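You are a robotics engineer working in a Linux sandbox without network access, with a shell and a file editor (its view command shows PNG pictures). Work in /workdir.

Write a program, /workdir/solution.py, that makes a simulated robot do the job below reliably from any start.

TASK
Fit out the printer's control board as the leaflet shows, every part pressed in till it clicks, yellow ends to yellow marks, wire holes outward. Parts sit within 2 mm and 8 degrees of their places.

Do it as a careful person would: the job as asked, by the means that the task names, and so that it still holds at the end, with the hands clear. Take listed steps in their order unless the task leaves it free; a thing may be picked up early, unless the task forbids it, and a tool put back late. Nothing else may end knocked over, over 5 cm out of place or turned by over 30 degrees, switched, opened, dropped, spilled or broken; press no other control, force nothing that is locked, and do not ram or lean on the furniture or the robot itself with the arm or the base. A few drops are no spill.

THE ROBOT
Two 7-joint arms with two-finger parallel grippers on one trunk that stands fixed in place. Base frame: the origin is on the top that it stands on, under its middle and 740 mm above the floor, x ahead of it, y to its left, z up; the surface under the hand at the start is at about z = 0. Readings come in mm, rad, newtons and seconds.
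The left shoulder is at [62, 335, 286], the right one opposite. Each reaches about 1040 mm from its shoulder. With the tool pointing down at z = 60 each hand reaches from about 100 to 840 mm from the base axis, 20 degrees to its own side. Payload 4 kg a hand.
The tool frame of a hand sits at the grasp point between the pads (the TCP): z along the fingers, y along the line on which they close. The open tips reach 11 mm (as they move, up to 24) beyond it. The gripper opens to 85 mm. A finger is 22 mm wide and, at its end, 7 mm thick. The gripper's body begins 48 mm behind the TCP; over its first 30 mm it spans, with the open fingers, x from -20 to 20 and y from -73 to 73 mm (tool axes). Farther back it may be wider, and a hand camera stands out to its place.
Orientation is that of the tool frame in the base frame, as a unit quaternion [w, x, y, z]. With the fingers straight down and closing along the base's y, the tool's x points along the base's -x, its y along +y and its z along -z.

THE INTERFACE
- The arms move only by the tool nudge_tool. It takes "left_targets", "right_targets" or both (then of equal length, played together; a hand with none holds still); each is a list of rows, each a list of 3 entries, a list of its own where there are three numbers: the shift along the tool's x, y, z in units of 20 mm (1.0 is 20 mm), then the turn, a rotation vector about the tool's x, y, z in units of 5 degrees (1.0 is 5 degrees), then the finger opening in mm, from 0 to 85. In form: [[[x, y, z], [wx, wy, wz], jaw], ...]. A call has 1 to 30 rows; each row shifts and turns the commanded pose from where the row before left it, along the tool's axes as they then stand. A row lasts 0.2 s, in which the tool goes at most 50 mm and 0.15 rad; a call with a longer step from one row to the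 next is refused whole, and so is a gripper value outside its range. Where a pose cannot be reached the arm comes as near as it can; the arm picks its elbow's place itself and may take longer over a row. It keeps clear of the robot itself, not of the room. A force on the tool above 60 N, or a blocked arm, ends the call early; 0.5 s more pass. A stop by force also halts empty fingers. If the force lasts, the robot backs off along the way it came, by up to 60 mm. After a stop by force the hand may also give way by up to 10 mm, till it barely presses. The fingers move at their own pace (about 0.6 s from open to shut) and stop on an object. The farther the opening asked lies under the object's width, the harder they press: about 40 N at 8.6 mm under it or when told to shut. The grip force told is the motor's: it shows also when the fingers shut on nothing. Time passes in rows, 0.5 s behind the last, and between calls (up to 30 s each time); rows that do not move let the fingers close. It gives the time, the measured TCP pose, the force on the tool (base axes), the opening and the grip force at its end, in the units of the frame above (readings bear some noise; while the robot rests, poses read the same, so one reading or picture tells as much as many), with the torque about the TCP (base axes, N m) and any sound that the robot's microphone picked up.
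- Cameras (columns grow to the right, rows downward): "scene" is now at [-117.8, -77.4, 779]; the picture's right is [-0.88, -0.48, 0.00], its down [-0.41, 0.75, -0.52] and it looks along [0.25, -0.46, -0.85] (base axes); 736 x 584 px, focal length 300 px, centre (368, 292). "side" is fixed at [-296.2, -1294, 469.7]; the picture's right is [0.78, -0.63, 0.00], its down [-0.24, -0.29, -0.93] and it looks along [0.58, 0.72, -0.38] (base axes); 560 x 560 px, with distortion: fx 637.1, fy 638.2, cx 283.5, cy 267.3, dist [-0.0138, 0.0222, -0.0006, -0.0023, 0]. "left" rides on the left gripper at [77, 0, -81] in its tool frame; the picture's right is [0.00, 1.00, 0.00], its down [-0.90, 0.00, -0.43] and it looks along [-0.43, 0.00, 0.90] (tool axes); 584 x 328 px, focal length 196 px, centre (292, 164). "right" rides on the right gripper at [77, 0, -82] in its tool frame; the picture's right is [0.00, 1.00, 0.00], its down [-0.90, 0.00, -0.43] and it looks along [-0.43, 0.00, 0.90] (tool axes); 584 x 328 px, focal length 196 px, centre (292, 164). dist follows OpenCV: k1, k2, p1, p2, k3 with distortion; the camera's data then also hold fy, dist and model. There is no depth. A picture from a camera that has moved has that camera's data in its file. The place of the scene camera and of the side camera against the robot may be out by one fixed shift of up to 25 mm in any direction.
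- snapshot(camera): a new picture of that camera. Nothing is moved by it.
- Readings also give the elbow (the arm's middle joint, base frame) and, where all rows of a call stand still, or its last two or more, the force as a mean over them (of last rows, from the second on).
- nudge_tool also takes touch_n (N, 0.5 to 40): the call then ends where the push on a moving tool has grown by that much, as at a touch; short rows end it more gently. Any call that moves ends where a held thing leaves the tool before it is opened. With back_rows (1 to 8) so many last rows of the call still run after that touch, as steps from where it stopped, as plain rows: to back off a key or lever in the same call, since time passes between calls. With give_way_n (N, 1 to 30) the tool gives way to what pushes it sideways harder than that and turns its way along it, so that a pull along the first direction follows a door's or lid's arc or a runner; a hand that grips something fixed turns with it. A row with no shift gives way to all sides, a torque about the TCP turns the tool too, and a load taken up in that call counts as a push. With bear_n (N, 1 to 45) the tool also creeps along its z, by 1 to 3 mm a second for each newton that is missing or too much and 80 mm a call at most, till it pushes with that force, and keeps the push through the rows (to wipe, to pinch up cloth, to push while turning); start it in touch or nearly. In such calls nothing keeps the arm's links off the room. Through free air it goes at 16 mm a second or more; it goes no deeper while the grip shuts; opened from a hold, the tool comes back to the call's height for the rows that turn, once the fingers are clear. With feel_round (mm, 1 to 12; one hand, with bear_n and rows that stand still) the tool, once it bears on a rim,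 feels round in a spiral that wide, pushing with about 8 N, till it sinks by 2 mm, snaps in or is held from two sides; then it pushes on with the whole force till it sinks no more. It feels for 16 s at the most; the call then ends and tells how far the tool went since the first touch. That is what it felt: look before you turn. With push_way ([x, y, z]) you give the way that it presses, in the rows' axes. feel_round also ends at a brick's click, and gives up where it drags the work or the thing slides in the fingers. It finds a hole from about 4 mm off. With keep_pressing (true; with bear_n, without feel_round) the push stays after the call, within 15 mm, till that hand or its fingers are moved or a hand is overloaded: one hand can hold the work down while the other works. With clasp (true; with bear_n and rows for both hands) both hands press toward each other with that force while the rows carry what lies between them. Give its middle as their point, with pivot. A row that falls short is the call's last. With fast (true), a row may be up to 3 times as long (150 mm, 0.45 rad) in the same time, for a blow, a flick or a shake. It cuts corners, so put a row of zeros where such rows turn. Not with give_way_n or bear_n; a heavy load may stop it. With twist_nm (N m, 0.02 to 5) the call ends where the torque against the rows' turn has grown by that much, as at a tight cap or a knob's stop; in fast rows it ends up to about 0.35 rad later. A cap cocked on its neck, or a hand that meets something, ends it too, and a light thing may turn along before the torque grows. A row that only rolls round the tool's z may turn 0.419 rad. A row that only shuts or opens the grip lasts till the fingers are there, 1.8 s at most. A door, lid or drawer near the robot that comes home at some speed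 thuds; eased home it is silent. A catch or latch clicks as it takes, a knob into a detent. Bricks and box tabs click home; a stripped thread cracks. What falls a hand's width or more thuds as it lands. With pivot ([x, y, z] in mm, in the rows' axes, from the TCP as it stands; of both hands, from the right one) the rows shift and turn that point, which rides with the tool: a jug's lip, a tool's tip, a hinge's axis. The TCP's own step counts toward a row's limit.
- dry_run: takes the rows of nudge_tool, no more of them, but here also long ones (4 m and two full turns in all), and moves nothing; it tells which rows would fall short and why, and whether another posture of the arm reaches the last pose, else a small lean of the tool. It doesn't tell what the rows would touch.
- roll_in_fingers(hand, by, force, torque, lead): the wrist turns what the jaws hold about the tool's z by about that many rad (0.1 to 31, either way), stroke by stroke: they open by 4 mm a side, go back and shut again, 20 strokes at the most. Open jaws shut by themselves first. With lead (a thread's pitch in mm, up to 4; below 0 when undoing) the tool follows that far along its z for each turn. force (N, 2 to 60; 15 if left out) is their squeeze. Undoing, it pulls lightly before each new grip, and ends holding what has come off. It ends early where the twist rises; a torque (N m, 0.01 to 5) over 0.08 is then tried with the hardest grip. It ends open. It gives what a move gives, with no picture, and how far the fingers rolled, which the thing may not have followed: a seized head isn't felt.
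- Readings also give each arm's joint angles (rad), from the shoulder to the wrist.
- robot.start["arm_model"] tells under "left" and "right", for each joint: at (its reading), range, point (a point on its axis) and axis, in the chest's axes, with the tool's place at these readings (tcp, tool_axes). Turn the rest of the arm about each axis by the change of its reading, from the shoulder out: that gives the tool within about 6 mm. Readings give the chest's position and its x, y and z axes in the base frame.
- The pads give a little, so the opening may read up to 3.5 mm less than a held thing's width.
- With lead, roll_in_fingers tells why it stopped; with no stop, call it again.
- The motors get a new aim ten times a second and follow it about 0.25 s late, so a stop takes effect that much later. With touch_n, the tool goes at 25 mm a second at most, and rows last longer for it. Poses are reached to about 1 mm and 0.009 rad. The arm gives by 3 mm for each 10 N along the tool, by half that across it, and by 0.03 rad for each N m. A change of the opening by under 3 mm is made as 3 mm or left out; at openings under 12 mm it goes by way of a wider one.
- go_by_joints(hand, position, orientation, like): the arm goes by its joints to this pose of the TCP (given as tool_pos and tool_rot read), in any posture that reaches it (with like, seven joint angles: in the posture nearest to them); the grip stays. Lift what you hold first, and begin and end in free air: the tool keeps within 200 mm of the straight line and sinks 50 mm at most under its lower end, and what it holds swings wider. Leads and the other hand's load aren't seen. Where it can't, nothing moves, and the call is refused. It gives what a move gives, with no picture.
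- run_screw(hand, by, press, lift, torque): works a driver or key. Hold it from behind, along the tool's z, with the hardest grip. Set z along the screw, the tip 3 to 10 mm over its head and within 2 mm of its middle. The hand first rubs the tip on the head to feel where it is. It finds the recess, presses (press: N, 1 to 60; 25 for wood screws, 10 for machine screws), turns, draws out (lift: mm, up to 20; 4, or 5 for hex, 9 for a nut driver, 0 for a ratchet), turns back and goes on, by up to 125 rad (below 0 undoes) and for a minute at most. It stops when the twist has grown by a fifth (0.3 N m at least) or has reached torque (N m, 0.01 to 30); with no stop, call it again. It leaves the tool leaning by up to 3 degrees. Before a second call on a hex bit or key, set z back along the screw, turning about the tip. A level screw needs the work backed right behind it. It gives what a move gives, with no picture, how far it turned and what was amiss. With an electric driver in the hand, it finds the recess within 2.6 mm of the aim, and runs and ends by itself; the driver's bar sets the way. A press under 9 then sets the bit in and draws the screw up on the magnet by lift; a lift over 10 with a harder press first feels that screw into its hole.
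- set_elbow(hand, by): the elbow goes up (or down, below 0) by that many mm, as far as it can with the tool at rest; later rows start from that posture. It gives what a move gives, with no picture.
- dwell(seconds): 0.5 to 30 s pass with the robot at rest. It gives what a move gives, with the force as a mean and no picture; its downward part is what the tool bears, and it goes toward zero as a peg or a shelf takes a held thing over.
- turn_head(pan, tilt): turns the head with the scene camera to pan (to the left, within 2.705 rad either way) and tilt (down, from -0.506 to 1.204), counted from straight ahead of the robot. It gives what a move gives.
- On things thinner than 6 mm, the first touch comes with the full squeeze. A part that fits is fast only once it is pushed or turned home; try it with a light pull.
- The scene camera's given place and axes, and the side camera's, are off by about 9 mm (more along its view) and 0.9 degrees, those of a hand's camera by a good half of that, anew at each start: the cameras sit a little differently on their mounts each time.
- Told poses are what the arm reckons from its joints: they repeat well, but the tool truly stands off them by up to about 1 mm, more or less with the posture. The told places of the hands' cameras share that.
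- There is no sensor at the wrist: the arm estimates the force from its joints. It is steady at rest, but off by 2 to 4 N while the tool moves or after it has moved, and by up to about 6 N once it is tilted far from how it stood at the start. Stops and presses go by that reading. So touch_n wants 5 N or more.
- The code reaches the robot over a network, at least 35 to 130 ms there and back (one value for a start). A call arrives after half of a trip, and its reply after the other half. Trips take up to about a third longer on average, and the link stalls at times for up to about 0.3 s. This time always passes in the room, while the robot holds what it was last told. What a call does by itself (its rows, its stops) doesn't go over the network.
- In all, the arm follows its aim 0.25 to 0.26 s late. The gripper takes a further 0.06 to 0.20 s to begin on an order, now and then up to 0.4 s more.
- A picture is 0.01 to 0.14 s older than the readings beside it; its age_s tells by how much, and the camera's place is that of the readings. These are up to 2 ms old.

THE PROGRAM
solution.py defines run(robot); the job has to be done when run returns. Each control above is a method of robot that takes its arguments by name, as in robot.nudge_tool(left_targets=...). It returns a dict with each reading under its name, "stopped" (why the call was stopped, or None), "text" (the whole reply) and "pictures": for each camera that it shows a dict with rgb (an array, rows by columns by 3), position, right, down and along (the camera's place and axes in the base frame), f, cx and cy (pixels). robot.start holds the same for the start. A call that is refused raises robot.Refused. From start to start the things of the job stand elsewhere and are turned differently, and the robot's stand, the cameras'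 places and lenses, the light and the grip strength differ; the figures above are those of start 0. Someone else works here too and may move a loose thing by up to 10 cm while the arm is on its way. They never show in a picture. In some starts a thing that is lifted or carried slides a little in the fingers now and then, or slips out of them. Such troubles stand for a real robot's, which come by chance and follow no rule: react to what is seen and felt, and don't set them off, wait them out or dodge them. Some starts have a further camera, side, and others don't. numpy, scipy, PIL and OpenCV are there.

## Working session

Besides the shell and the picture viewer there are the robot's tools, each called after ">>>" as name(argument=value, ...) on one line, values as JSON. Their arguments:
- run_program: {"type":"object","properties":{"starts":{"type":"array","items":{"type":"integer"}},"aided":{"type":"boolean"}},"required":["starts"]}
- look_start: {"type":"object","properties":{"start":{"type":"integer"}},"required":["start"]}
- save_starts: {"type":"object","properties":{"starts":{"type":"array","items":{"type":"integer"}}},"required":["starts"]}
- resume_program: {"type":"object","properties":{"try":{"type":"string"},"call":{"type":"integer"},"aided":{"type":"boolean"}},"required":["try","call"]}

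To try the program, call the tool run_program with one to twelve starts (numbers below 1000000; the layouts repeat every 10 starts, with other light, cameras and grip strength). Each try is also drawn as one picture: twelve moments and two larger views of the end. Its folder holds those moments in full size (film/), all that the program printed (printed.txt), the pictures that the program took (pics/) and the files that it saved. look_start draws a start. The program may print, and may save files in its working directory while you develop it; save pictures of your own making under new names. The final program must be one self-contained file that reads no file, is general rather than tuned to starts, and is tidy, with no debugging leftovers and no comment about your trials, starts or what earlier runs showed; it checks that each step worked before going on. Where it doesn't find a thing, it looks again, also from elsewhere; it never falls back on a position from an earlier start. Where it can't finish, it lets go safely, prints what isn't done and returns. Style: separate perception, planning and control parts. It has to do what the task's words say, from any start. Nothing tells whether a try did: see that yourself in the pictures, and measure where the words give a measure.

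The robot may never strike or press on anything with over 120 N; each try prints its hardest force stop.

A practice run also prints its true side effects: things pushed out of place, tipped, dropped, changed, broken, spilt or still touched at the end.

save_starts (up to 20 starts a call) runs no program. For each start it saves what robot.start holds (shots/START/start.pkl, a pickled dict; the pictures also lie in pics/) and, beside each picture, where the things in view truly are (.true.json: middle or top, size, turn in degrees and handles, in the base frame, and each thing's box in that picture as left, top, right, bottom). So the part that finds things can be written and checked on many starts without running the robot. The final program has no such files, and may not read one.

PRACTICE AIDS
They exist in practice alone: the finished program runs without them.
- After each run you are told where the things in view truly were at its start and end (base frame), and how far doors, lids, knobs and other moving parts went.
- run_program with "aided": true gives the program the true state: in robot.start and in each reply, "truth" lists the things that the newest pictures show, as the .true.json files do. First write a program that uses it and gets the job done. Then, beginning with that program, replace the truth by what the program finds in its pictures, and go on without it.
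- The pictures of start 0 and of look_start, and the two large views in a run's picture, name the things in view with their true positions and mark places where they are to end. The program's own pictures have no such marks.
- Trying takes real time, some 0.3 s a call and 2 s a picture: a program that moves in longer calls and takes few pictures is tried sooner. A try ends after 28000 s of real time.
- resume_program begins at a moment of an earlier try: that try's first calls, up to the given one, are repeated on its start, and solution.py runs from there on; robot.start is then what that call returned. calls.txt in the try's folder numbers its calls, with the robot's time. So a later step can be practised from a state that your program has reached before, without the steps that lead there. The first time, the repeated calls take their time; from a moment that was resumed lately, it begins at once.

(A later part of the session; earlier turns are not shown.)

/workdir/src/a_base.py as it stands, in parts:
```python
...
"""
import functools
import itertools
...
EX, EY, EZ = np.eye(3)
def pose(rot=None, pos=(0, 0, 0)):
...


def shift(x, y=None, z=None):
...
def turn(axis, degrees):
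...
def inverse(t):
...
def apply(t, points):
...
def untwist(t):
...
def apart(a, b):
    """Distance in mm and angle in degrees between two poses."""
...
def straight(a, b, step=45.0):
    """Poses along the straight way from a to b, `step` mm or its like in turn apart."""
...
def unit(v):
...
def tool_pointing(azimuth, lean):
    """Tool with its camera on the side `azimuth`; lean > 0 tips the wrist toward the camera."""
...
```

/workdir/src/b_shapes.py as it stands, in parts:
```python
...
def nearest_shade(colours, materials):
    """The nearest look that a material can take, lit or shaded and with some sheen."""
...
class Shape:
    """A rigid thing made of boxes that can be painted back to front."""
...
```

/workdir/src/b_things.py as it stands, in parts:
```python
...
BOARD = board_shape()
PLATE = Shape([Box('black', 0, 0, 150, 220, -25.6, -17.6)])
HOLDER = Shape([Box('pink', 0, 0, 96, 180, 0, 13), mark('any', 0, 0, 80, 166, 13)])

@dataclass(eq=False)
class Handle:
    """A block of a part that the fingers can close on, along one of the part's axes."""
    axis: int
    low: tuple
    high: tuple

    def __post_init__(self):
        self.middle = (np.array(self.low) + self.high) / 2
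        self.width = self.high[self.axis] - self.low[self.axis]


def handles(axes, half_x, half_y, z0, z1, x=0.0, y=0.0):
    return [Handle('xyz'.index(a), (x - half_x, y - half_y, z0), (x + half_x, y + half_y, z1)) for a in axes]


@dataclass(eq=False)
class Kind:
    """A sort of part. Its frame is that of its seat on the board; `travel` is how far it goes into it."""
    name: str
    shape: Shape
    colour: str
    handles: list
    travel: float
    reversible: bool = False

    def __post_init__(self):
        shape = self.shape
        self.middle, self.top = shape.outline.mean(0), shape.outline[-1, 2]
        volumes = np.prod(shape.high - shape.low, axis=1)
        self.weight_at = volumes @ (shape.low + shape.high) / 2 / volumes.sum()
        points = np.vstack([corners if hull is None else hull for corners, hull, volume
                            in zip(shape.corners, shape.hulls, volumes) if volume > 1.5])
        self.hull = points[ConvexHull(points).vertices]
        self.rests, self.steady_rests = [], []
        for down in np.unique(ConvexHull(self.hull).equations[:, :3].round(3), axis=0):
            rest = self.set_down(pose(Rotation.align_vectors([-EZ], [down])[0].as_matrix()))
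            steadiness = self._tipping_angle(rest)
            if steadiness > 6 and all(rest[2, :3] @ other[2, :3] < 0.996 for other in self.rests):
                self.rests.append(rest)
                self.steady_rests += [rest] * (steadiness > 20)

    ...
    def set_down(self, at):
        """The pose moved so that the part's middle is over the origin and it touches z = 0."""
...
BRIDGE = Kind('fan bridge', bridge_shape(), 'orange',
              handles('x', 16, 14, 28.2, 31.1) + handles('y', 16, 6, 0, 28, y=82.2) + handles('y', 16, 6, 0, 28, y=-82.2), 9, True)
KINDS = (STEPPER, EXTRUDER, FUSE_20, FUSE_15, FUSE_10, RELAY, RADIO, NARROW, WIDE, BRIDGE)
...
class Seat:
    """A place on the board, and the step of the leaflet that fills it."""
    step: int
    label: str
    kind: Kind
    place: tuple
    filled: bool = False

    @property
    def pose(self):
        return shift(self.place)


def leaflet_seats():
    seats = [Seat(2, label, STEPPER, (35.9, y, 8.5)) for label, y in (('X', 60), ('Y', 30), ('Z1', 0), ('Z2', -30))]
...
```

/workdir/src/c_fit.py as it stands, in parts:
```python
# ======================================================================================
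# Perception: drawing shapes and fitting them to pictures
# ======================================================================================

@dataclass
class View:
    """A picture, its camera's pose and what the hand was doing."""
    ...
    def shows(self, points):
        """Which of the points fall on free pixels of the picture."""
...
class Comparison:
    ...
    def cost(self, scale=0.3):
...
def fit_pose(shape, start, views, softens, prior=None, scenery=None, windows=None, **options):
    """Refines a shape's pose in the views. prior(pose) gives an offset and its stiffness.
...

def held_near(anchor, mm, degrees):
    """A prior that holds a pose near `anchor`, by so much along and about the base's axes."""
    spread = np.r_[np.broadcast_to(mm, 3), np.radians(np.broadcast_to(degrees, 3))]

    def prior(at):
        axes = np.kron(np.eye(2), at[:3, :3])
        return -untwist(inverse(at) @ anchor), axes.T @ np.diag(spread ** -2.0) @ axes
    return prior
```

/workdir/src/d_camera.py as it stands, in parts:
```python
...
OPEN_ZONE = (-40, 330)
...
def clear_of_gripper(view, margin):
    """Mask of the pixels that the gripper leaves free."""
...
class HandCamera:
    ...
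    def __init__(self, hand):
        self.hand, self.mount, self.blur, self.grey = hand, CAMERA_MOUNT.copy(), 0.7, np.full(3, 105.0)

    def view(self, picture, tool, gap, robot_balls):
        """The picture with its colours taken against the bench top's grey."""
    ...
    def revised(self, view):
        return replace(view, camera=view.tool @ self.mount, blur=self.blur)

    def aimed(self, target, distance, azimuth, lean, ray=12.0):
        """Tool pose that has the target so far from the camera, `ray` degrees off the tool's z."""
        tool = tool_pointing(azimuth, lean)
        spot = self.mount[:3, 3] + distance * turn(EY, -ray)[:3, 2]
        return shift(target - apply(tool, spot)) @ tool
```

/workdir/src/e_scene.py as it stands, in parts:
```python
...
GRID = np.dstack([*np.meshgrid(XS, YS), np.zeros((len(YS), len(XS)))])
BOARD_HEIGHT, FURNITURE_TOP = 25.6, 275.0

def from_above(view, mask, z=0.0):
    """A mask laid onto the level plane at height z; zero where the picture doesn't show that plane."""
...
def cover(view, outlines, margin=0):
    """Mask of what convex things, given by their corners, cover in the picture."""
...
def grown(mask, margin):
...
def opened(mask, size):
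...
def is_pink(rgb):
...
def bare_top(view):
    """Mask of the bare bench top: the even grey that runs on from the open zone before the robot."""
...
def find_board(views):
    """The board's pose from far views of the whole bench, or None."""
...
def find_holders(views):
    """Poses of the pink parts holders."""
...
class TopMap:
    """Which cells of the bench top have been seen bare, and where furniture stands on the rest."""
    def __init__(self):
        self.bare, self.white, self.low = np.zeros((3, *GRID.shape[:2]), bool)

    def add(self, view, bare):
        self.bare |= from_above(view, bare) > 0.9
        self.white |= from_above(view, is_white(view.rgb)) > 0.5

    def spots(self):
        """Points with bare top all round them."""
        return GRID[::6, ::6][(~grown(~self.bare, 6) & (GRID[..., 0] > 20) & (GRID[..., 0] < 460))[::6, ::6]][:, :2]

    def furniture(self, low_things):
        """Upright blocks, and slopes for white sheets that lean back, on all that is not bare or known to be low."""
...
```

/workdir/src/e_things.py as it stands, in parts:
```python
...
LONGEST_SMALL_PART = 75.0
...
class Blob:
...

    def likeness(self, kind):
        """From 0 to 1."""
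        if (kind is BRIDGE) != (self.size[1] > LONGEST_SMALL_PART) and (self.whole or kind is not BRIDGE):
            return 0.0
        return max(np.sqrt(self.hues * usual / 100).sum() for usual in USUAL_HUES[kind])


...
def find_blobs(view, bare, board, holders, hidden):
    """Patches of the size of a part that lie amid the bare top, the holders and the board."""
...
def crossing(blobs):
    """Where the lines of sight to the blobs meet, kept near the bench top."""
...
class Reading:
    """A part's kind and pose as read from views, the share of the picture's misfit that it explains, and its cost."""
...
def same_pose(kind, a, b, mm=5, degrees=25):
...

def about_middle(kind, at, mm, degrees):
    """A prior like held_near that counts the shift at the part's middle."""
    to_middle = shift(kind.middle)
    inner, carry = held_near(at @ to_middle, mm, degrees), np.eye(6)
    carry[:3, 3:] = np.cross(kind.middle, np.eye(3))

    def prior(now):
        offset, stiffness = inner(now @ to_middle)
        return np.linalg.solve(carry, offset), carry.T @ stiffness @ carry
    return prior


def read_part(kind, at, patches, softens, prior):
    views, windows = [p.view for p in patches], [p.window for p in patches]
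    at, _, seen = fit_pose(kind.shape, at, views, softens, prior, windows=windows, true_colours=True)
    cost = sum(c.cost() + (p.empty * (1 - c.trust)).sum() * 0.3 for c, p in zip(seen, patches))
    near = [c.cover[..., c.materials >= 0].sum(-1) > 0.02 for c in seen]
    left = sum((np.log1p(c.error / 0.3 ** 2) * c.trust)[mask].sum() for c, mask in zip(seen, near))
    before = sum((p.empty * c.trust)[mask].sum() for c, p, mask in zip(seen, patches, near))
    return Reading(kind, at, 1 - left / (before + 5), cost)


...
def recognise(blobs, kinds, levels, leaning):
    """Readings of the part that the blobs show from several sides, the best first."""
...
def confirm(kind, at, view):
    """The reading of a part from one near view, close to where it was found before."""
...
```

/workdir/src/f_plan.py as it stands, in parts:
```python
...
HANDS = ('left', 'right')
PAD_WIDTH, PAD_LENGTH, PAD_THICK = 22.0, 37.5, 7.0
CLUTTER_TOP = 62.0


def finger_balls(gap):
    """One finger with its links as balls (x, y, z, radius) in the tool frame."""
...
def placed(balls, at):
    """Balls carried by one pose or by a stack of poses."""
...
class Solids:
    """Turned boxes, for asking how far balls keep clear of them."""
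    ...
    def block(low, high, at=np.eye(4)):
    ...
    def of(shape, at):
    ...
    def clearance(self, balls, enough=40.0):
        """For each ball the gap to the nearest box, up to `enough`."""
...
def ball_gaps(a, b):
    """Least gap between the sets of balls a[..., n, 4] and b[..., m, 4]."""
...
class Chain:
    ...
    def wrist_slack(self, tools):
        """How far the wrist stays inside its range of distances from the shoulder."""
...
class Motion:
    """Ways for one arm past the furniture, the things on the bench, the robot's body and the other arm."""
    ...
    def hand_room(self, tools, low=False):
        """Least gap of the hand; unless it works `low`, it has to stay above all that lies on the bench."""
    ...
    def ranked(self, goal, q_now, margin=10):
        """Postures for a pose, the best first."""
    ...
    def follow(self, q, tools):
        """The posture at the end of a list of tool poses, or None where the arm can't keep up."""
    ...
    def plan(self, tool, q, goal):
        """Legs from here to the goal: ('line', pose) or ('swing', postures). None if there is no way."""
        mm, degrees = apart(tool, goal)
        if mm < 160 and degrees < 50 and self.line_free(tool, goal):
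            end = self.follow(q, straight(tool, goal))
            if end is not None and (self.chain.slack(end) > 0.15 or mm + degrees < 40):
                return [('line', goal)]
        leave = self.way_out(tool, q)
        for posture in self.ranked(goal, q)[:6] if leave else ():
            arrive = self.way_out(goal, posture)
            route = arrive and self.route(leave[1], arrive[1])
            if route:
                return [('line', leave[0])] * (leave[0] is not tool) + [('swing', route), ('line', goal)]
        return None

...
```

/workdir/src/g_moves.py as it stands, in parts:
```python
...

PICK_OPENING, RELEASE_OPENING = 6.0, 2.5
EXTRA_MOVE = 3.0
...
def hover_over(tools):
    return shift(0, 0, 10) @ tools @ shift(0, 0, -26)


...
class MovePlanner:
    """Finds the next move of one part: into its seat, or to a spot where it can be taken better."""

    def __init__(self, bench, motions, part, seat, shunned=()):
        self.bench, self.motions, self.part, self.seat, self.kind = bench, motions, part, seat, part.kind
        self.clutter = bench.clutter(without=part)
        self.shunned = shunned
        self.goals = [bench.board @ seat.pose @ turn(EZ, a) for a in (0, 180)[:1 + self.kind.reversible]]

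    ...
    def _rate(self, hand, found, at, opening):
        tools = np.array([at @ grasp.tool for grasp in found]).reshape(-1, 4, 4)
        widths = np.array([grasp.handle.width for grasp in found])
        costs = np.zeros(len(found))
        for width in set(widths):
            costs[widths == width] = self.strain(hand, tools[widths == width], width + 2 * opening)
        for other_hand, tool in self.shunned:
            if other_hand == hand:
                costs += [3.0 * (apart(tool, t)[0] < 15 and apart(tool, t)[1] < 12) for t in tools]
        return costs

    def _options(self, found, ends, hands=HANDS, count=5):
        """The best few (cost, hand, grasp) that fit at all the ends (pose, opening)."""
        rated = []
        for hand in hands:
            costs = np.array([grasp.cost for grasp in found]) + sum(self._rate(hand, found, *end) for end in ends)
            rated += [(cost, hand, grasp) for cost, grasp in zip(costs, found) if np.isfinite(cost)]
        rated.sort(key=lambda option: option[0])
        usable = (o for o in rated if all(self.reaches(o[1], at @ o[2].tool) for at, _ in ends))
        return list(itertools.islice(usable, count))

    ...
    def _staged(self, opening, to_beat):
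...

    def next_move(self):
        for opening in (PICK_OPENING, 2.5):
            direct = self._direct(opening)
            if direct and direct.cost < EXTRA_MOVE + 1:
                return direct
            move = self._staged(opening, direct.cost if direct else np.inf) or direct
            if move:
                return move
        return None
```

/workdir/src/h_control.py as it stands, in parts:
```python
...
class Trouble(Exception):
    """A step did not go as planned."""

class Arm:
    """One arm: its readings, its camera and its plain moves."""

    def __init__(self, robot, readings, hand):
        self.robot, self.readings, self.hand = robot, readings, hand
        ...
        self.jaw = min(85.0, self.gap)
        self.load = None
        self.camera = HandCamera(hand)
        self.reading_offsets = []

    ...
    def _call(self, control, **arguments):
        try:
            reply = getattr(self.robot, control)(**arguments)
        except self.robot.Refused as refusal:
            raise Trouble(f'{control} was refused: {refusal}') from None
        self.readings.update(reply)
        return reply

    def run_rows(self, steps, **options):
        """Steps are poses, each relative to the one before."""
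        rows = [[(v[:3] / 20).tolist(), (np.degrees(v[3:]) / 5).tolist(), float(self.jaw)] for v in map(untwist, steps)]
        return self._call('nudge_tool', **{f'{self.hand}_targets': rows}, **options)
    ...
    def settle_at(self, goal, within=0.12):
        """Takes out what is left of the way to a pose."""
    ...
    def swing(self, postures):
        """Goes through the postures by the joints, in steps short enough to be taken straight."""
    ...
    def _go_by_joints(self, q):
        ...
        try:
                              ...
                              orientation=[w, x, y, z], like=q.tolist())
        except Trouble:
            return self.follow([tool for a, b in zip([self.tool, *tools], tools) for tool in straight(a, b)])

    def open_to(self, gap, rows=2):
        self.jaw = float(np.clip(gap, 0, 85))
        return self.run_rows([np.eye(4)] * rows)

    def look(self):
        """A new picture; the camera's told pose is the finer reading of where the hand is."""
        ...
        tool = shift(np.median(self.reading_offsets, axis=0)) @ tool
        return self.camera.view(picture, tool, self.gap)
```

View /workdir/pics/m.png

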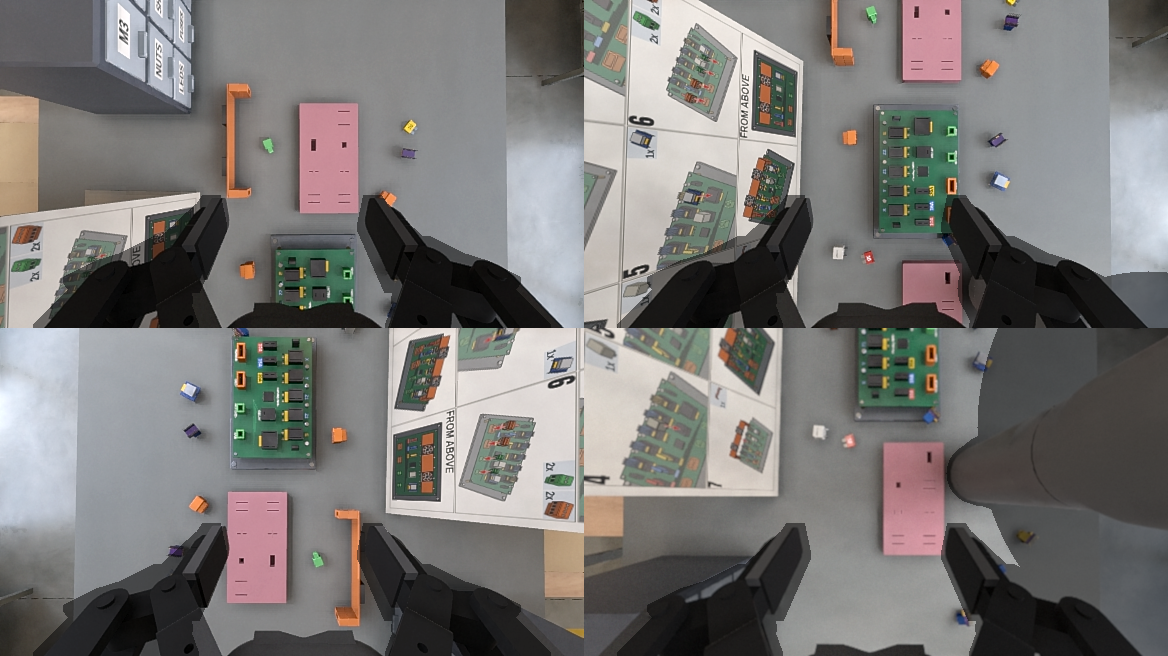

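```bash
cd /workdir && python3 - <<'E'
import re
def sub(f,a,b,n=1):
    s=open(f).read();assert s.count(a)>=1,(f,a);open(f,'w').write(s.replace(a,b) if n==0 else s.replace(a,b,n))
# priors
s=open('src/c_fit.py').read();i=s.index('def held_near')
s=s[:i]+'''def held_near(anchor, mm, degrees, about=(0, 0, 0), axes=np.eye(3)):
    """A prior that holds the point `about` of a pose near `anchor`, by so much along and about the axes."""
    spread = np.r_[np.broadcast_to(mm, 3), np.radians(np.broadcast_to(degrees, 3))]
    carry = np.eye(6)
    carry[:3, 3:] = np.cross(about, np.eye(3))

    def prior(at):
        to_axes = np.kron(np.eye(2), axes.T @ at[:3, :3]) @ carry
        offset = -untwist(inverse(at @ shift(about)) @ anchor @ shift(about))
        return np.linalg.solve(carry, offset), to_axes.T @ np.diag(spread ** -2.0) @ to_axes
    return prior
'''
open('src/c_fit.py','w').write(s)
s=open('src/e_things.py').read();i=s.index('def about_middle');j=s.index('def read_part')
s=s[:i]+'''def about_middle(kind, at, mm, degrees):
    return held_near(at, mm, degrees, kind.middle)


'''+s[j:]
s+='''

def without(view, outlines, margin=2):
    """The view with what these convex things cover left out."""
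    return replace(view, free=view.free * ~cover(view, outlines, margin))


def locate_board(board, view, round_place, doubt):
    """The board's pose from one near view, fitted round one place on it."""
    window = view.window(apply(board, round_place + (70, 70, 10) * (2 * CORNER_BITS - 1)), 0)
    prior = held_near(board, (doubt, doubt, 1.0), (0.1, 0.1, doubt / 4), round_place)
    softens = [3, 1.5, 0.6, 0] if doubt > 3 else [1, 0]
    return fit_pose(BOARD, board, [view], softens, prior, windows=[window])[0]


def read_against(kind, shape, at, view, board, softens, prior):
    """The reading of a part from one view in which the board may lie behind it."""
    window = view.window(apply(at, shape.outline + 5 * (2 * CORNER_BITS - 1)), 6)
    scenery = [(PLATE, board), (BOARD, board)]
    at, _, seen = fit_pose(shape, at, [view], softens, prior, [scenery], [window], true_colours=True)
    if not seen:
        return Reading(kind, at, 0.0, np.inf)
    own = (seen[0].table[seen[0].ids, 0] == len(scenery)) * seen[0].trust
    colour = nearest_shade(seen[0].image, MATERIAL[kind.colour])
    return Reading(kind, at, 1 - (np.log1p(seen[0].error / 0.3 ** 2) * own).sum() / (own.sum() + 1e-3), seen[0].cost())


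def read_in_hand(kind, handle, held, view, board):
    """The reading of a held part, in the tool frame. The pads leave it free to slide and to turn between them."""
    at = view.tool @ held
    prior = held_near(at, (2, 0.4, 2), (0.7, 6, 0.7), handle.middle, view.tool[:3, :3])
    reading = read_against(kind, kind.shape, at, view, board, [2.5, 1.2, 0.5, 0], prior)
    return replace(reading, pose=inverse(view.tool) @ reading.pose)


def read_in_seat(kind, goal, view, board):
    """The reading of a part that should sit in its seat; it may stand higher or askew."""
    return read_against(kind, kind.body, goal, view, board, [2, 1, 0], held_near(goal, (0.4, 0.4, 3), (2, 2, 1)))
'''
s=s.replace("    colour = nearest_shade(seen[0].image, MATERIAL[kind.colour])\n","")
open('src/e_things.py','w').write(s)
sub('src/b_things.py',"        self.middle, self.top = shape.outline.mean(0), shape.outline[-1, 2]\n","        self.body = Shape([box for box in shape.boxes if box.z1 > 0])\n        self.middle, self.top = shape.outline.mean(0), shape.outline[-1, 2]\n")
sub('src/d_camera.py','''        return replace(view, camera=view.tool @ self.mount, blur=self.blur)

    def aimed(self, target, distance, azimuth, lean, ray=12.0):
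        """Tool pose that has the target so far from the camera, `ray` degrees off the tool's z."""
        tool = tool_pointing(azimuth, lean)
        spot = self.mount[:3, 3] + distance * turn(EY, -ray)[:3, 2]
        return shift(target - apply(tool, spot)) @ tool
''','''        """An earlier view with the camera as it is known now."""
        view = replace(view, camera=view.tool @ self.mount, blur=self.blur)
        return replace(view, free=view.free * clear_of_gripper(view, 3))
''')
sub('src/d_camera.py',"np.full(3, 105.0)\n","np.full(3, 105.0)\n        self.calibrated = False\n")
sub('src/e_scene.py',"self.bare, self.white, self.low = np.zeros","self.seen, self.bare, self.white = np.zeros")
sub('src/e_scene.py',"        self.bare |= from_above","        self.seen |= from_above(view, 1) > 0.9\n        self.bare |= from_above")
sub('src/e_scene.py','''    def spots(self):
        """Points with bare top all round them."""
        return GRID[::6, ::6][(~grown(~self.bare, 6) & (GRID[..., 0] > 20) & (GRID[..., 0] < 460))[::6, ::6]][:, :2]
''','''    def spots(self, middle):
        """Points near the middle with bare top all round them."""
        near = (GRID[..., 0] > 40) & (GRID[..., 0] < 460) & (np.abs(GRID[..., 1] - middle) < 420)
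        return GRID[::6, ::6][(~grown(~self.bare, 6) & near)[::6, ::6]][:, :2]

    def unseen(self, middle):
        """Points of the work area that no view has shown."""
        near = (GRID[..., 0] > OPEN_ZONE[0]) & (GRID[..., 0] < 480) & (np.abs(GRID[..., 1] - middle) < WORK_SPAN)
        return GRID[opened(~self.seen & near, 3)]
''')
sub('src/e_scene.py',"BOARD_HEIGHT, FURNITURE_TOP = 25.6, 275.0","BOARD_HEIGHT, FURNITURE_TOP, WORK_SPAN = 25.6, 275.0, 540.0")
sub('src/f_plan.py',"CLUTTER_TOP = 62.0\n","""CLUTTER_TOP = 62.0
HEAD_POST = np.array([(0, 0, 20, 58)] + [(x, 0, 88, 40) for x in (-90, -60, -30, 0, 25, 48)]
                     + [(0, 0, z, 27) for z in range(115, 800, 30)], float)
""")
sub('src/f_plan.py',"if mm < 160 and degrees < 50 and","if mm < 280 and degrees < 50 and")
s=open('src/g_moves.py').read();i=s.index('@dataclass(eq=False)\nclass Part');j=s.index('@dataclass\nclass Move')
s=s[:i]+'''@dataclass(eq=False)
class Part:
    """A part on the bench. Till it is read from near by it has no kind: it is the blob seen from `distance`."""
    pose: np.ndarray = None
    size: np.ndarray = None
    likeness: dict = None
    distance: float = np.inf
    kind: Kind = None
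    seat: Seat = None
    failures: list = field(default_factory=list)

    def take(self, blob):
        self.pose, self.size, self.kind, self.distance = blob.pose, blob.size, None, blob.distance
        self.likeness = {kind: blob.likeness(kind) for kind in KINDS}
        return self

    def forget(self):
        """Keeps only that something lies here."""
        if self.kind:
            (x, y), size, angle = cv2.minAreaRect(apply(self.pose, self.kind.hull)[:, :2].astype(np.float32))
            self.pose, self.size = shift(x, y, 9) @ turn(EZ, angle + 90 * (size[0] > size[1])), np.sort(size)
            self.kind, self.distance = None, np.inf

    @property
    def centre(self):
        return apply(self.pose, self.kind.middle) if self.kind else self.pose[:3, 3]

    @property
    def long(self):
        return self.kind is BRIDGE if self.kind else self.size[1] > LONGEST_SMALL_PART

    def solids(self):
        if self.kind is None:
            half = self.size / 2 + 3
            return Solids.block((*-half, -9), (*half, 31 if self.long else 15), self.pose)
        if self.seat or self.long:
            return Solids.of(self.kind.body, self.pose)
        return Solids.block(self.kind.shape.outline[0] - 0.7, self.kind.shape.outline[-1] + 0.7, self.pose)


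@dataclass
class Bench:
    """All that is known of the bench: tall furniture, the board, the holders, the parts and bare spots."""
    furniture: Solids
    board: np.ndarray = None
    holders: list = field(default_factory=list)
    parts: list = field(default_factory=list)
    spots: np.ndarray = None

    def loose(self):
        return [part for part in self.parts if not part.seat]

    def clutter(self, without=None):
        groups = [part.solids() for part in self.parts if part is not without] + [Solids.of(HOLDER, at) for at in self.holders]
        if self.board is not None:
            groups += [Solids.of(PLATE, self.board), Solids.of(BOARD, self.board)]
        return Solids(item for solids in groups for item in solids.items)

    def seated_outlines(self, without=None):
        return [corners for part in self.parts if part.seat and part is not without for corners in part.solids().corners()]


'''+s[j:]
s=s.replace("shift(0, 0, 10) @ tools @ shift(0, 0, -26)","shift(0, 0, 4) @ tools @ shift(0, 0, -32)")
s=s.replace('''    def __init__(self, bench, motions, part, seat, shunned=()):
        self.bench, self.motions, self.part, self.seat, self.kind = bench, motions, part, seat, part.kind
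        self.clutter = bench.clutter(without=part)
        self.shunned = shunned
''','''    def __init__(self, bench, motions, hand_costs, part, seat):
        self.bench, self.motions, self.hand_costs = bench, motions, hand_costs
        self.part, self.seat, self.kind = part, seat, part.kind
        self.clutter = bench.clutter(without=part)
''')
s=s.replace('''        for other_hand, tool in self.shunned:
            if other_hand == hand:
                costs += [3.0 * (apart(tool, t)[0] < 15 and apart(tool, t)[1] < 12) for t in tools]
        return costs
''','''        return costs

    def _own_cost(self, hand, grasp):
        """A grasp's cost, raised where one like it has failed on this part."""
        like = [move for move in self.part.failures if move.hand == hand and apart(move.grasp.tool, grasp.tool)[1] < 14]
        return grasp.cost + self.hand_costs[hand] + 1.5 * len(like)
''')
s=s.replace("costs = np.array([grasp.cost for grasp in found]) + sum(","costs = np.array([self._own_cost(hand, grasp) for grasp in found]) + sum(")
s=s.replace("    def next_move(self):\n",'''    def move_aside(self):
        """A move that takes the part out of another's way."""
        return self._staged(PICK_OPENING, np.inf) or self._staged(NARROW_OPENING, np.inf)

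    def next_move(self):
''').replace("for opening in (PICK_OPENING, 2.5):","for opening in (PICK_OPENING, NARROW_OPENING):").replace("PICK_OPENING, RELEASE_OPENING = 6.0, 2.5","PICK_OPENING, NARROW_OPENING, RELEASE_OPENING = 6.0, 2.5, 2.5")
open('src/g_moves.py','w').write(s)
sub('src/e_things.py','''    def likeness(self, kind):''','''    @property
    def distance(self):
        """From the camera; a blob that is cut off counts as a far one."""
        return np.linalg.norm((self.view.camera - self.pose)[:3, 3]) + 500 * (not self.whole)

    def likeness(self, kind):''')
sub('src/h_control.py',"    def look(self):","    def look(self, robot_balls):")
sub('src/h_control.py',"return self.camera.view(picture, tool, self.gap)","return self.camera.view(picture, tool, self.gap, robot_balls)")
E
cat > src/g_views.py <<'E'


# ======================================================================================
# Planning: where to look from
# ======================================================================================

NEAR_RAYS = ((0, -0.3), (-0.7, -0.2), (0.7, -0.2), (0, -0.58), (0, 0.3))
WIDE_RAYS = ((0, -0.35),)


class Vantages:
    """Tool poses from which a hand's camera sees a point along one of its rays, from `depth` or farther."""

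    TURNS = np.array([tool_pointing(azimuth, lean) for azimuth in range(0, 360, 30) for lean in (-45, -25.5, 0, 20)])

    def __init__(self, motion, mount, blockers, target, depth, rays):
        self.motion, self.taken = motion, []
        cameras, hand = self.TURNS @ mount, placed(motion.hand, self.TURNS)
        hangs = cameras[:, 2, 3] - (hand[..., 2] - hand[..., 3]).min(1)
        tools, ways, depths = [], [], []
        for ray, lowest in itertools.product(rays, (40, 85, 150)):
            way = cameras[:, :3, :3] @ np.r_[ray, 1]
            far = np.maximum(depth + lowest - 40, (lowest + hangs - target[2]) / np.maximum(-way[:, 2], 0.1))
            tools.append(self.TURNS.copy())
            tools[-1][:, :3, 3] = target - far[:, None] * way - cameras[:, :3, 3]
            ways.append(way)
            depths.append(far)
        tools, ways, depths = np.concatenate(tools), np.concatenate(ways), np.concatenate(depths)
        lengths = np.linalg.norm(ways, axis=1)
        sights, lengths = ways / lengths[:, None], lengths * depths
        keep = (sights[:, 2] < -0.6) & (motion.chain.wrist_slack(tools) > 8)
        self.tools, self.sights, lengths, depths = tools[keep], sights[keep], lengths[keep], depths[keep]
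        self.costs = depths / 50
        if keep.any():
            room = motion.hand_room(self.tools, low=True)
            along = np.geomspace(16, lengths, 12).T[..., None]
            line = np.concatenate([target - along * self.sights[:, None], np.zeros_like(along)], -1)
            robot = ball_gaps(line, np.vstack([motion.chain.column, motion.other]))
            hidden = np.clip(1 - blockers.clearance(line).min(1) / 7, 0, 2) + 3 * np.clip(1 - robot / 15, 0, 2)
            self.costs += np.where(room > 12, 2 * np.maximum(1 - room / 30, 0), np.inf) + 1.5 * hidden

    def next(self, tool, q, by_turn=False):
        """The next pose: near the present one, and unlike those taken in its line of sight or else in its turn."""
        if not len(self.tools):
            return None

        def degrees_from(other):
            return np.degrees(np.arccos(np.clip(((self.tools[:, :3, :3] * other[:3, :3]).sum((1, 2)) - 1) / 2, -1, 1)))
        turns, mm = degrees_from(tool), np.linalg.norm(self.tools[:, :3, 3] - tool[:3, 3], axis=1)
        costs = self.costs + turns / 120 + mm / 800
        if self.taken and by_turn:
            costs -= 6 * np.minimum(np.min([degrees_from(self.tools[i]) for i in self.taken], axis=0) / 80, 1)
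        elif self.taken:
            angles = np.degrees(np.arccos(np.clip(self.sights @ self.sights[self.taken].T, -1, 1))).min(1)
            costs += 0.7 * (turns > 45) - 4 * np.minimum(angles / 45, 1)
        for i in np.argsort(costs)[:60]:
            usable = np.isfinite(self.costs[i]) and len(self.motion.ranked(self.tools[i], q))
            self.costs[i] = np.inf
            if usable:
                self.taken.append(i)
                return self.tools[i]
        return None


def overhead_poses(motion, mount, tool, x, y, height):
    """Tool poses whose camera looks straight down on a strip across the bench, the handiest first."""
    tools = []
    for side, ahead, up in itertools.product((-1, 1), (0, 40, 80, -40), (0, 50)):
        turned = tool_pointing(90 * side, -25.5)
        at = shift(np.array([x + ahead, y - side * height / 3, height + up]) - apply(turned, mount[:3, 3])) @ turned
        tools.append((abs(ahead) / 40 + up / 40 + apart(tool, at)[1] / 120, at))
    return (at for _, at in sorted(tools, key=lambda t: t[0])
            if motion.hand_room([at])[0] > 20 and len(motion.ranked(at, np.zeros(7), 20)))
E
cat >> src/h_control.py <<'E'


def other_hand(hand):
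    return HANDS[hand == HANDS[0]]


class Crew:
    """Both arms. One works while the other waits out on its own side."""

    def __init__(self, robot, bench):
        readings = dict(robot.start)
        self.bench = bench
        self.arms = {hand: Arm(robot, readings, hand) for hand in HANDS}
        self.parked = set()

    def motion(self, hand, foreseen=False):
        """The planner for one arm; if `foreseen`, with the other arm taken to be out of the way."""
        arm, other = self.arms[hand], self.arms[other_hand(hand)]
        balls = other.chain.column if foreseen and other.hand not in self.parked else other.balls()
        return Motion(arm.chain, self.bench.furniture, self.bench.clutter(), np.vstack([balls, HEAD_POST]), arm.gap, arm.load)

    def look(self, hand):
        return self.arms[hand].look(np.vstack([self.arms[hand].chain.column, self.arms[other_hand(hand)].balls(), HEAD_POST]))

    def go(self, hand, goal):
        self.park(other_hand(hand))
        self.parked.discard(hand)
        self._travel(hand, goal)

    def park(self, hand):
        if hand in self.parked:
            return
        arm = self.arms[hand]
        side = np.sign(arm.chain.shoulder[1])
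        poses = [shift(170, side * 740, 380) @ tool_pointing(azimuth, 0) for azimuth in range(0, 360, 90)]
        for goal in sorted(poses, key=lambda at: apart(at, arm.tool)[1]):
            with contextlib.suppress(NoWay):
                self._travel(hand, goal)
                self.parked.add(hand)
                return

    def _travel(self, hand, goal):
        arm, trouble = self.arms[hand], None
        for _ in range(3):
            legs = self.motion(hand).plan(arm.tool, arm.joints, goal)
            if legs is None:
                break
            try:
                for how, way in legs:
                    if how == 'swing':
                        arm.swing(way)
                    elif max(apart(arm.tool, way)) > 0.5 and arm.line(way)['stopped']:
                        raise Trouble(f'the {hand} arm was stopped: {arm.readings["stopped"]}')
            except Dropped:
                raise
            except Trouble as stop:
                trouble = stop
            if max(apart(arm.tool, goal)) < 3:
                return
        raise NoWay(f'the {hand} hand found no way to {goal[:3, 3].round()}' + (f' ({trouble})' if trouble else ''))
E
python3 - <<'E'
def sub(f,a,b):
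    s=open(f).read();assert a in s,(f,a);open(f,'w').write(s.replace(a,b,1))
f='/workdir/src/h_control.py'
sub(f,'''class Arm:''','''class NoWay(Trouble):
    """An arm did not get to a pose."""


class Dropped(Trouble):
    """A held part left the fingers."""


class Arm:''')
sub(f,"        self.load = None\n","        self.load = self.held_gap = None\n")
sub(f,'''        self.readings.update(reply)
        return reply
''','''        self.readings.update(reply)
        if self.load is not None and self.gap < self.held_gap - max(1.8, 0.55 * (self.held_gap - self.jaw)):
            self.load = None
            raise Dropped(f'the {self.hand} hand lost its part')
        return reply
''')
sub(f,'''        except Trouble:
            return self.follow(''','''        except NoWay:
            return self.follow(''')
sub(f,"raise Trouble(f'{control} was refused","raise NoWay(f'{control} was refused")
sub(f,'''    def open_to(self, gap, rows=2):
        self.jaw = float(np.clip(gap, 0, 85))
        return self.run_rows([np.eye(4)] * rows)
''','''    def open_to(self, gap):
        self.jaw, self.load = float(np.clip(gap, 0, 85)), None
        for _ in range(2):
            if abs(self.gap - self.jaw) > 1.5:
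                self.run_rows([np.eye(4)] * 2)

    def grip(self, width):
        self.jaw = max(0.0, width - 10.0)
        self.run_rows([np.eye(4)] * 3)
        self.held_gap = self.gap

    def press(self, way, force, **options):
        """Pushes along a way given in the base frame."""
        return self.run_rows([np.eye(4)] * 4, bear_n=force, push_way=(way @ self.tool[:3, :3]).tolist(), **options)
''')
sub('/workdir/src/a_base.py',"import functools","import contextlib\nimport functools")
E
cat > src/i_scout.py <<'E'


# ======================================================================================
# Control: looking over the bench
# ======================================================================================

STRIP = 200.0
UNSEEN_FURNITURE = Solids.block((335, -2000, 0), (900, 2000, 190)) + Solids.block((450, -2000, 0), (900, 2000, 280))
GOOD_READING, FAIR_READING = 0.5, 0.3


class Scout:
    """Leads the hand cameras over the bench and keeps the account of what lies there."""

    def __init__(self, crew, bench, head_picture):
        self.crew, self.bench, self.top = crew, bench, TopMap()
        eye, along = np.array(head_picture['position']), np.array(head_picture['along'])
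        self.middle = float(np.clip(eye[1] - along[1] * eye[2] / min(along[2], -0.3), -700, 700))
        self.main = 'right' if self.middle < 0 else 'left'
        self.lost_at = []

    def survey(self):
        """Finds the board, the holders, the furniture and the parts that show from above."""
        hand, strips, board = self.main, {}, None
        self.crew.arms[hand].open_to(85)
        ways = np.sign(self.middle - self.crew.arms[hand].tool[1, 3]) * np.array([-2, -1, 0, 1, 2, 3, 4, 5, -3, -4, -5])
        for count, y in enumerate(self.middle + STRIP * ways):
            strips[y] = self._overhead(hand, 240, y, 330) if abs(y) < 1050 else None
            if count >= 4 and strips[y] or count == 4:
                board = find_board([view for view in strips.values() if view])
                if board is not None:
                    break
        if board is None:
            raise Trouble('the board was not found')
        self.bench.board, self.middle = board, board[1, 3]
        for y in np.r_[min(strips) - STRIP * np.arange(1, 4), max(strips) + STRIP * np.arange(1, 4)]:
            if abs(y - self.middle) < WORK_SPAN + 40:
                strips[y] = self._overhead(hand, 240, y, 330)
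        self.calibrate(hand)
        views = [self.crew.arms[hand].camera.revised(view) for view in strips.values() if view]
        self.bench.holders = find_holders(views)
        self.bench.furniture = Solids()
        for view in views:
            self.note(view)
        self.bench.furniture = self.top.furniture(self.bench.clutter())
        self.bench.parts = [part for part in self.bench.parts if self._in_work_area(part.centre)]

    def calibrate(self, hand):
        """Finds out, from views of the board, how a hand's camera sits on its mount."""
        arm = self.crew.arms[hand]
        if arm.camera.calibrated:
            return
        first = not self.crew.arms[other_hand(hand)].camera.calibrated
        views = list(itertools.islice(self._views(hand, self.bench.board[:3, 3], 175, WIDE_RAYS, by_turn=True), 6))
        if len(views) < 2:
            raise Trouble(f'the {hand} camera could not be brought over the board')
        for _ in range(2):
            arm.camera.mount, board, arm.camera.blur = calibrate(views, self.bench.board, 20 if first else 1)
            self.bench.board = board if first else self.bench.board
            views = [arm.camera.revised(view) for view in views]
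        arm.camera.calibrated = True

    def _overhead(self, hand, x, y, height):
        arm = self.crew.arms[hand]
        for tool in itertools.islice(overhead_poses(self.crew.motion(hand, True), arm.camera.mount, arm.tool, x, y, height), 3):
            with contextlib.suppress(NoWay):
                self.crew.go(hand, tool)
                return self.crew.look(hand)
        return None

    def _views(self, hand, target, depth, rays, part=None, by_turn=False):
        """Views of a point from ever new sides."""
        arm = self.crew.arms[hand]
        arm.open_to(85)
        vantages = Vantages(self.crew.motion(hand, True), arm.camera.mount,
                            self.bench.clutter(part) + self.bench.furniture, target, depth, rays)
        for _ in range(14):
            tool = vantages.next(arm.tool, arm.joints, by_turn)
            if tool is None:
                return
            try:
                self.crew.go(hand, tool)
            except NoWay:
                vantages.taken.pop()
            else:
                yield self.crew.look(hand)

    def _any_views(self, target, depth, rays, part=None):
        """Views by the main hand, and where that has none by the other."""
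        for hand in (self.main, other_hand(self.main)):
            self.calibrate(hand)
            yield from self._views(hand, target, depth, rays, part)

    def _in_work_area(self, point):
        return (OPEN_ZONE[0] - 30 < point[0] < 560 and abs(point[1] - self.middle) < WORK_SPAN + 40
                and self.bench.furniture.clearance(np.r_[point, 0])[()] > -10)

    def note(self, view):
        """Enters the parts that a view shows anew and strikes out those that are gone. Gives the view's blobs."""
        bench, bare = self.bench, bare_top(view)
        self.top.add(view, bare)
        bench.spots = self.top.spots(self.middle)
        eye = view.camera[:3, 3]
        blobs = find_blobs(view, bare, bench.board, bench.holders, cover(view, bench.seated_outlines(), 3))
        blobs = [blob for blob in blobs if self._in_work_area(blob.pose[:3, 3]) and unit(eye - blob.pose[:3, 3])[2] > 0.5]
        plain, known = bare | is_pink(view.rgb), np.zeros_like(bare)
        for part in bench.loose():
            corners = part.solids().corners()
            mask = cover(view, corners)
            own = [blob for blob in blobs if blob.share_in(mask) > 0.3]
            if not own and view.shows(corners.reshape(-1, 3)).all() and plain[mask].mean() > 0.95:
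                self.lose(part)
                continue
            nearest = min(own, key=lambda blob: np.linalg.norm(blob.pose[:3, 3] - part.centre), default=None)
            if nearest and part.kind is None and nearest.whole and nearest.distance < part.distance - 20:
                part.take(nearest)
            known |= cover(view, part.solids().corners(), 3)
        bench.parts += [Part().take(blob) for blob in blobs if blob.share_in(known) < 0.3]
        return blobs

    def lose(self, part):
        if part in self.bench.parts:
            self.bench.parts.remove(part)
            self.lost_at.append(part.centre)

    def inspect(self, part):
        """Reads the kind and pose of a part, and of those close to it, from near by."""
        part.forget()
        seen, sure = [], False
        rays = WIDE_RAYS + ((-0.45, -0.35), (0.45, -0.35)) if part.long else NEAR_RAYS
        for view in self._any_views(part.centre, 165 if part.long else 105, rays, part):
            seen.append(self.note(view))
            if part not in self.bench.parts:
                return
            if len(seen) in (3, 5):
                sure = self._read(part, seen)
            if sure or len(seen) == 5:
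                break
        if part.kind is None:
            part.likeness, part.distance = dict.fromkeys(KINDS, 0.0), 0.0
            if not self._blobs_of(part, seen):
                self.lose(part)
        for other in self.bench.loose():
            if other.kind is None and other is not part and other.solids().clearance(np.r_[part.centre, 0], 99)[()] < 45:
                self._read(other, seen)

    @staticmethod
    def _blobs_of(part, seen):
        def off(blob):
            return np.linalg.norm((blob.pose[:3, 3] - part.centre)[:2])
        nearest = [min(blobs, key=off) for blobs in seen if blobs]
        return sorted((blob for blob in nearest if off(blob) < (70 if part.long else 20)), key=lambda blob: not blob.whole)

    def _read(self, part, seen):
        """Sets the part's kind and pose if the views allow; tells whether they leave no doubt."""
        blobs = self._blobs_of(part, seen)
        if len(blobs) < 2:
            return False
        likeness = {kind: np.mean([blob.likeness(kind) for blob in blobs]) for kind in KINDS}
        kinds = [kind for kind in KINDS if likeness[kind] > max(0.4, max(likeness.values()) - 0.25)]
        kinds = [BRIDGE] if BRIDGE in kinds else kinds
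        if not kinds:
            return False
        centre = crossing(blobs)
        leaning = bool(self.bench.clutter(part).clearance(np.r_[centre, 0])[()] < 15) and not part.long
        levels = [0.0] + [HOLDER.high[0, 2], BOARD_HEIGHT + PLATE.high[0, 2]] * leaning
        readings = recognise(blobs, kinds, levels, leaning)
        if readings[0].explained < GOOD_READING and not leaning and not part.long:
            readings = sorted(readings + recognise(blobs, kinds, levels, True), key=lambda reading: reading.cost)
        best = readings[0]
        if best.explained > FAIR_READING:
            part.kind, part.pose, part.likeness = best.kind, best.pose, likeness
        rivals = [r for r in readings[1:] if r.kind is not best.kind or not same_pose(best.kind, r.pose, best.pose)]
        return best.explained > GOOD_READING and len(blobs) > 2 and all(r.cost > 1.06 * best.cost for r in rivals)

    def find(self, kind):
        """A loose part of this kind whose pose is known."""
        searches = self._searches(kind)
        while True:
            known = [part for part in self.bench.loose() if part.kind is kind]
            likely = [part for part in self.bench.loose() if part.kind is None
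                      and part.likeness[kind] > max(0.45, max(part.likeness.values()) - 0.2)]
            if known and (not likely or min(len(part.failures) for part in known) < 2):
                return min(known, key=lambda part: len(part.failures))
            if likely:
                self.inspect(max(likely, key=lambda part: part.likeness[kind] - len(part.failures)))
            elif not next(searches, False):
                raise NotFound(f'no {kind.name} was found')

    def _searches(self, kind):
        """Ever wider looks for a part that is missing."""
        while self.lost_at:
            for view in itertools.islice(self._any_views(np.r_[self.lost_at.pop()[:2], 10], 220, WIDE_RAYS), 2):
                self.note(view)
                yield True
        tried = []
        for _ in range(8):
            cells = self.top.unseen(self.middle)
            robot = np.vstack([arm.chain.column[:1] for arm in self.crew.arms.values()] + [HEAD_POST[:1]] + tried)
            cells = np.c_[cells, np.zeros(len(cells))]
            cells = cells[(ball_gaps(cells[:, None], robot) > 12) & (self.bench.furniture.clearance(cells + (0, 0, 9, 0)) > 0)]
            if not len(cells):
                break
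            tried.append(cells[np.abs(cells[:, 1] - self.middle).argmin()] + (0, 0, 0, 25))
            for view in itertools.islice(self._any_views(tried[-1][:3], 200, WIDE_RAYS), 1):
                self.note(view)
                yield True
        for part in self.bench.loose():
            part.distance = np.inf
        for y in self.middle + 150 * np.array([0, -1, -2, -3, 1, 2, 3]):
            view = self._overhead(self.main, 220, y, 250)
            if view:
                self.note(view)
                yield True
        for part in sorted(self.bench.loose(), key=lambda part: -part.likeness[kind])[:4]:
            self.inspect(part)
            yield True
E
cat > src/j_work.py <<'E'


# ======================================================================================
# Control: picking, laying down and pressing in
# ======================================================================================

PRESS_FORCE = 32.0


def clicked(reply):
    return bool(reply.get('heard')) and 'thud' not in str(reply['heard'])


class Handling:
    """Carries out one move of one part."""

    def __init__(self, crew, scout, part, move):
        self.crew, self.scout, self.bench = crew, scout, crew.bench
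        self.part, self.move, self.kind, self.handle = part, move, part.kind, move.grasp.handle
        self.arm, self.held = crew.arms[move.hand], None

    def carry_out(self):
        self._pick()
        try:
            if self.move.seat:
                self._insert()
            else:
                self._lay_down(self.move.end)
        except Dropped:
            self.scout.lost_at.append(self.arm.tool[:3, 3])
            raise
        except Trouble:
            if self.arm.load is not None:
                self._put_back()
            raise

    def _look(self):
        return self.crew.look(self.arm.hand)

    def _go(self, tool):
        self.crew.go(self.arm.hand, tool)

    def _tool_for(self, at, height=0.0):
        """The tool pose that has the held part so high over a pose."""
        return shift(0, 0, height) @ at @ inverse(self.held)

    def _confirm(self, view, least):
        """Refines the lying part's pose from a view."""
        reading = confirm(self.kind, self.part.pose, view)
        if reading.explained < least or not same_pose(self.kind, reading.pose, self.part.pose, 4, 10):
            return False
        self.part.pose = reading.pose
        return True

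    def _pick(self):
        arm, part, grasp = self.arm, self.part, self.move.grasp
        self.scout.calibrate(arm.hand)
        self.crew.park(other_hand(arm.hand))
        arm.open_to(self.handle.width + 2 * self.move.opening)
        self._go(hover_over(part.pose @ grasp.tool))
        if not self._confirm(self._look(), 0.2):
            part.forget()
            raise Trouble(f'the {self.kind.name} no longer lies as it was seen')
        tool = part.pose @ grasp.tool
        arm.follow(straight(arm.tool, shift(0, 0, 1.5) @ tool @ shift(0, 0, -18), 8) + [tool @ shift(0, 0, z) for z in (-12, -6, -2, 0)], touch_n=10)
        view = self._look()
        self._confirm(view, 0.2)
        if apart(arm.tool, part.pose @ grasp.tool)[0] > 3.5:
            self._let_go_where_it_lies('the fingers did not get round')
        if apart(arm.tool, part.pose @ grasp.tool)[0] > 0.7 and not arm.readings['stopped']:
            arm.line(part.pose @ grasp.tool, 2, touch_n=8)
        self.held = self._squared(inverse(arm.tool) @ part.pose)
        arm.grip(self.handle.width)
        if not -3.6 < arm.gap - self.handle.width < 1.8:
            self._let_go_where_it_lies('the fingers did not close rightly on')
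        self.bench.parts.remove(part)
        arm.load = placed(self.kind.balls(), self.held)
        self.picked_at = arm.tool

    def _squared(self, held):
        """The part's pose in the tool once the pads have closed on its handle."""
        middle, axis = apply(held, self.handle.middle), held[:3, self.handle.axis]
        square = pose(Rotation.align_vectors([np.sign(axis[1]) * EY], [axis])[0].as_matrix())
        return shift(middle * (1, 0, 1)) @ square @ shift(-middle) @ held

    def _let_go_where_it_lies(self, why):
        self.arm.open_to(max(self.arm.gap, self.handle.width + 2 * self.move.opening))
        self.arm.line(hover_over(self.arm.tool), 10)
        self.part.forget()
        raise Trouble(f'{why} the {self.kind.name}')

    def _check_hold(self, view, board):
        """Looks how the part sits in the fingers; gives how far it has slid and turned."""
        reading = read_in_hand(self.kind, self.handle, self.held, view, board)
        return apart(reading.pose @ shift(self.kind.middle), self.held @ shift(self.kind.middle))

    def _lift(self):
        self.arm.line(shift(0, 0, 45) @ self.arm.tool, 15)
        self._check_hold(self._look(), self.bench.board)

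    def _lay_down(self, at):
        arm, part = self.arm, self.part
        self._lift()
        self._go(self._tool_for(at, 25))
        self._check_hold(self._look(), self.bench.board)
        arm.follow([self._tool_for(at, z) for z in (18, 12, 8, 5, 3, 1.5, 0.5, -0.3)], touch_n=7)
        part.pose = self.kind.set_down(at)
        part.pose = shift(*apply(arm.tool @ self.held, self.kind.middle)[:2], 0) @ part.pose
        self.bench.parts.append(part)
        self._release(PICK_OPENING)
        if not self._confirm(self._look(), GOOD_READING):
            part.forget()

    def _put_back(self):
        self._lay_down(self.move.start)
        self.part.forget()

    def _release(self, opening):
        self.arm.open_to(max(12.0, self.arm.gap + 1 + 2 * opening))
        self.arm.line(hover_over(self.arm.tool), 8)

    def _aim(self, board, doubt):
        """Looks at the board past the held part; gives the view and the board's pose as seen from here."""
        view = without(self._look(), self.bench.seated_outlines())
        held = Solids.of(self.kind.shape, view.tool @ self.held).corners()
        return view, locate_board(board, without(view, held, 4), np.array(self.move.seat.place), doubt)

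    def _insert(self):
        arm, travel = self.arm, self.kind.travel
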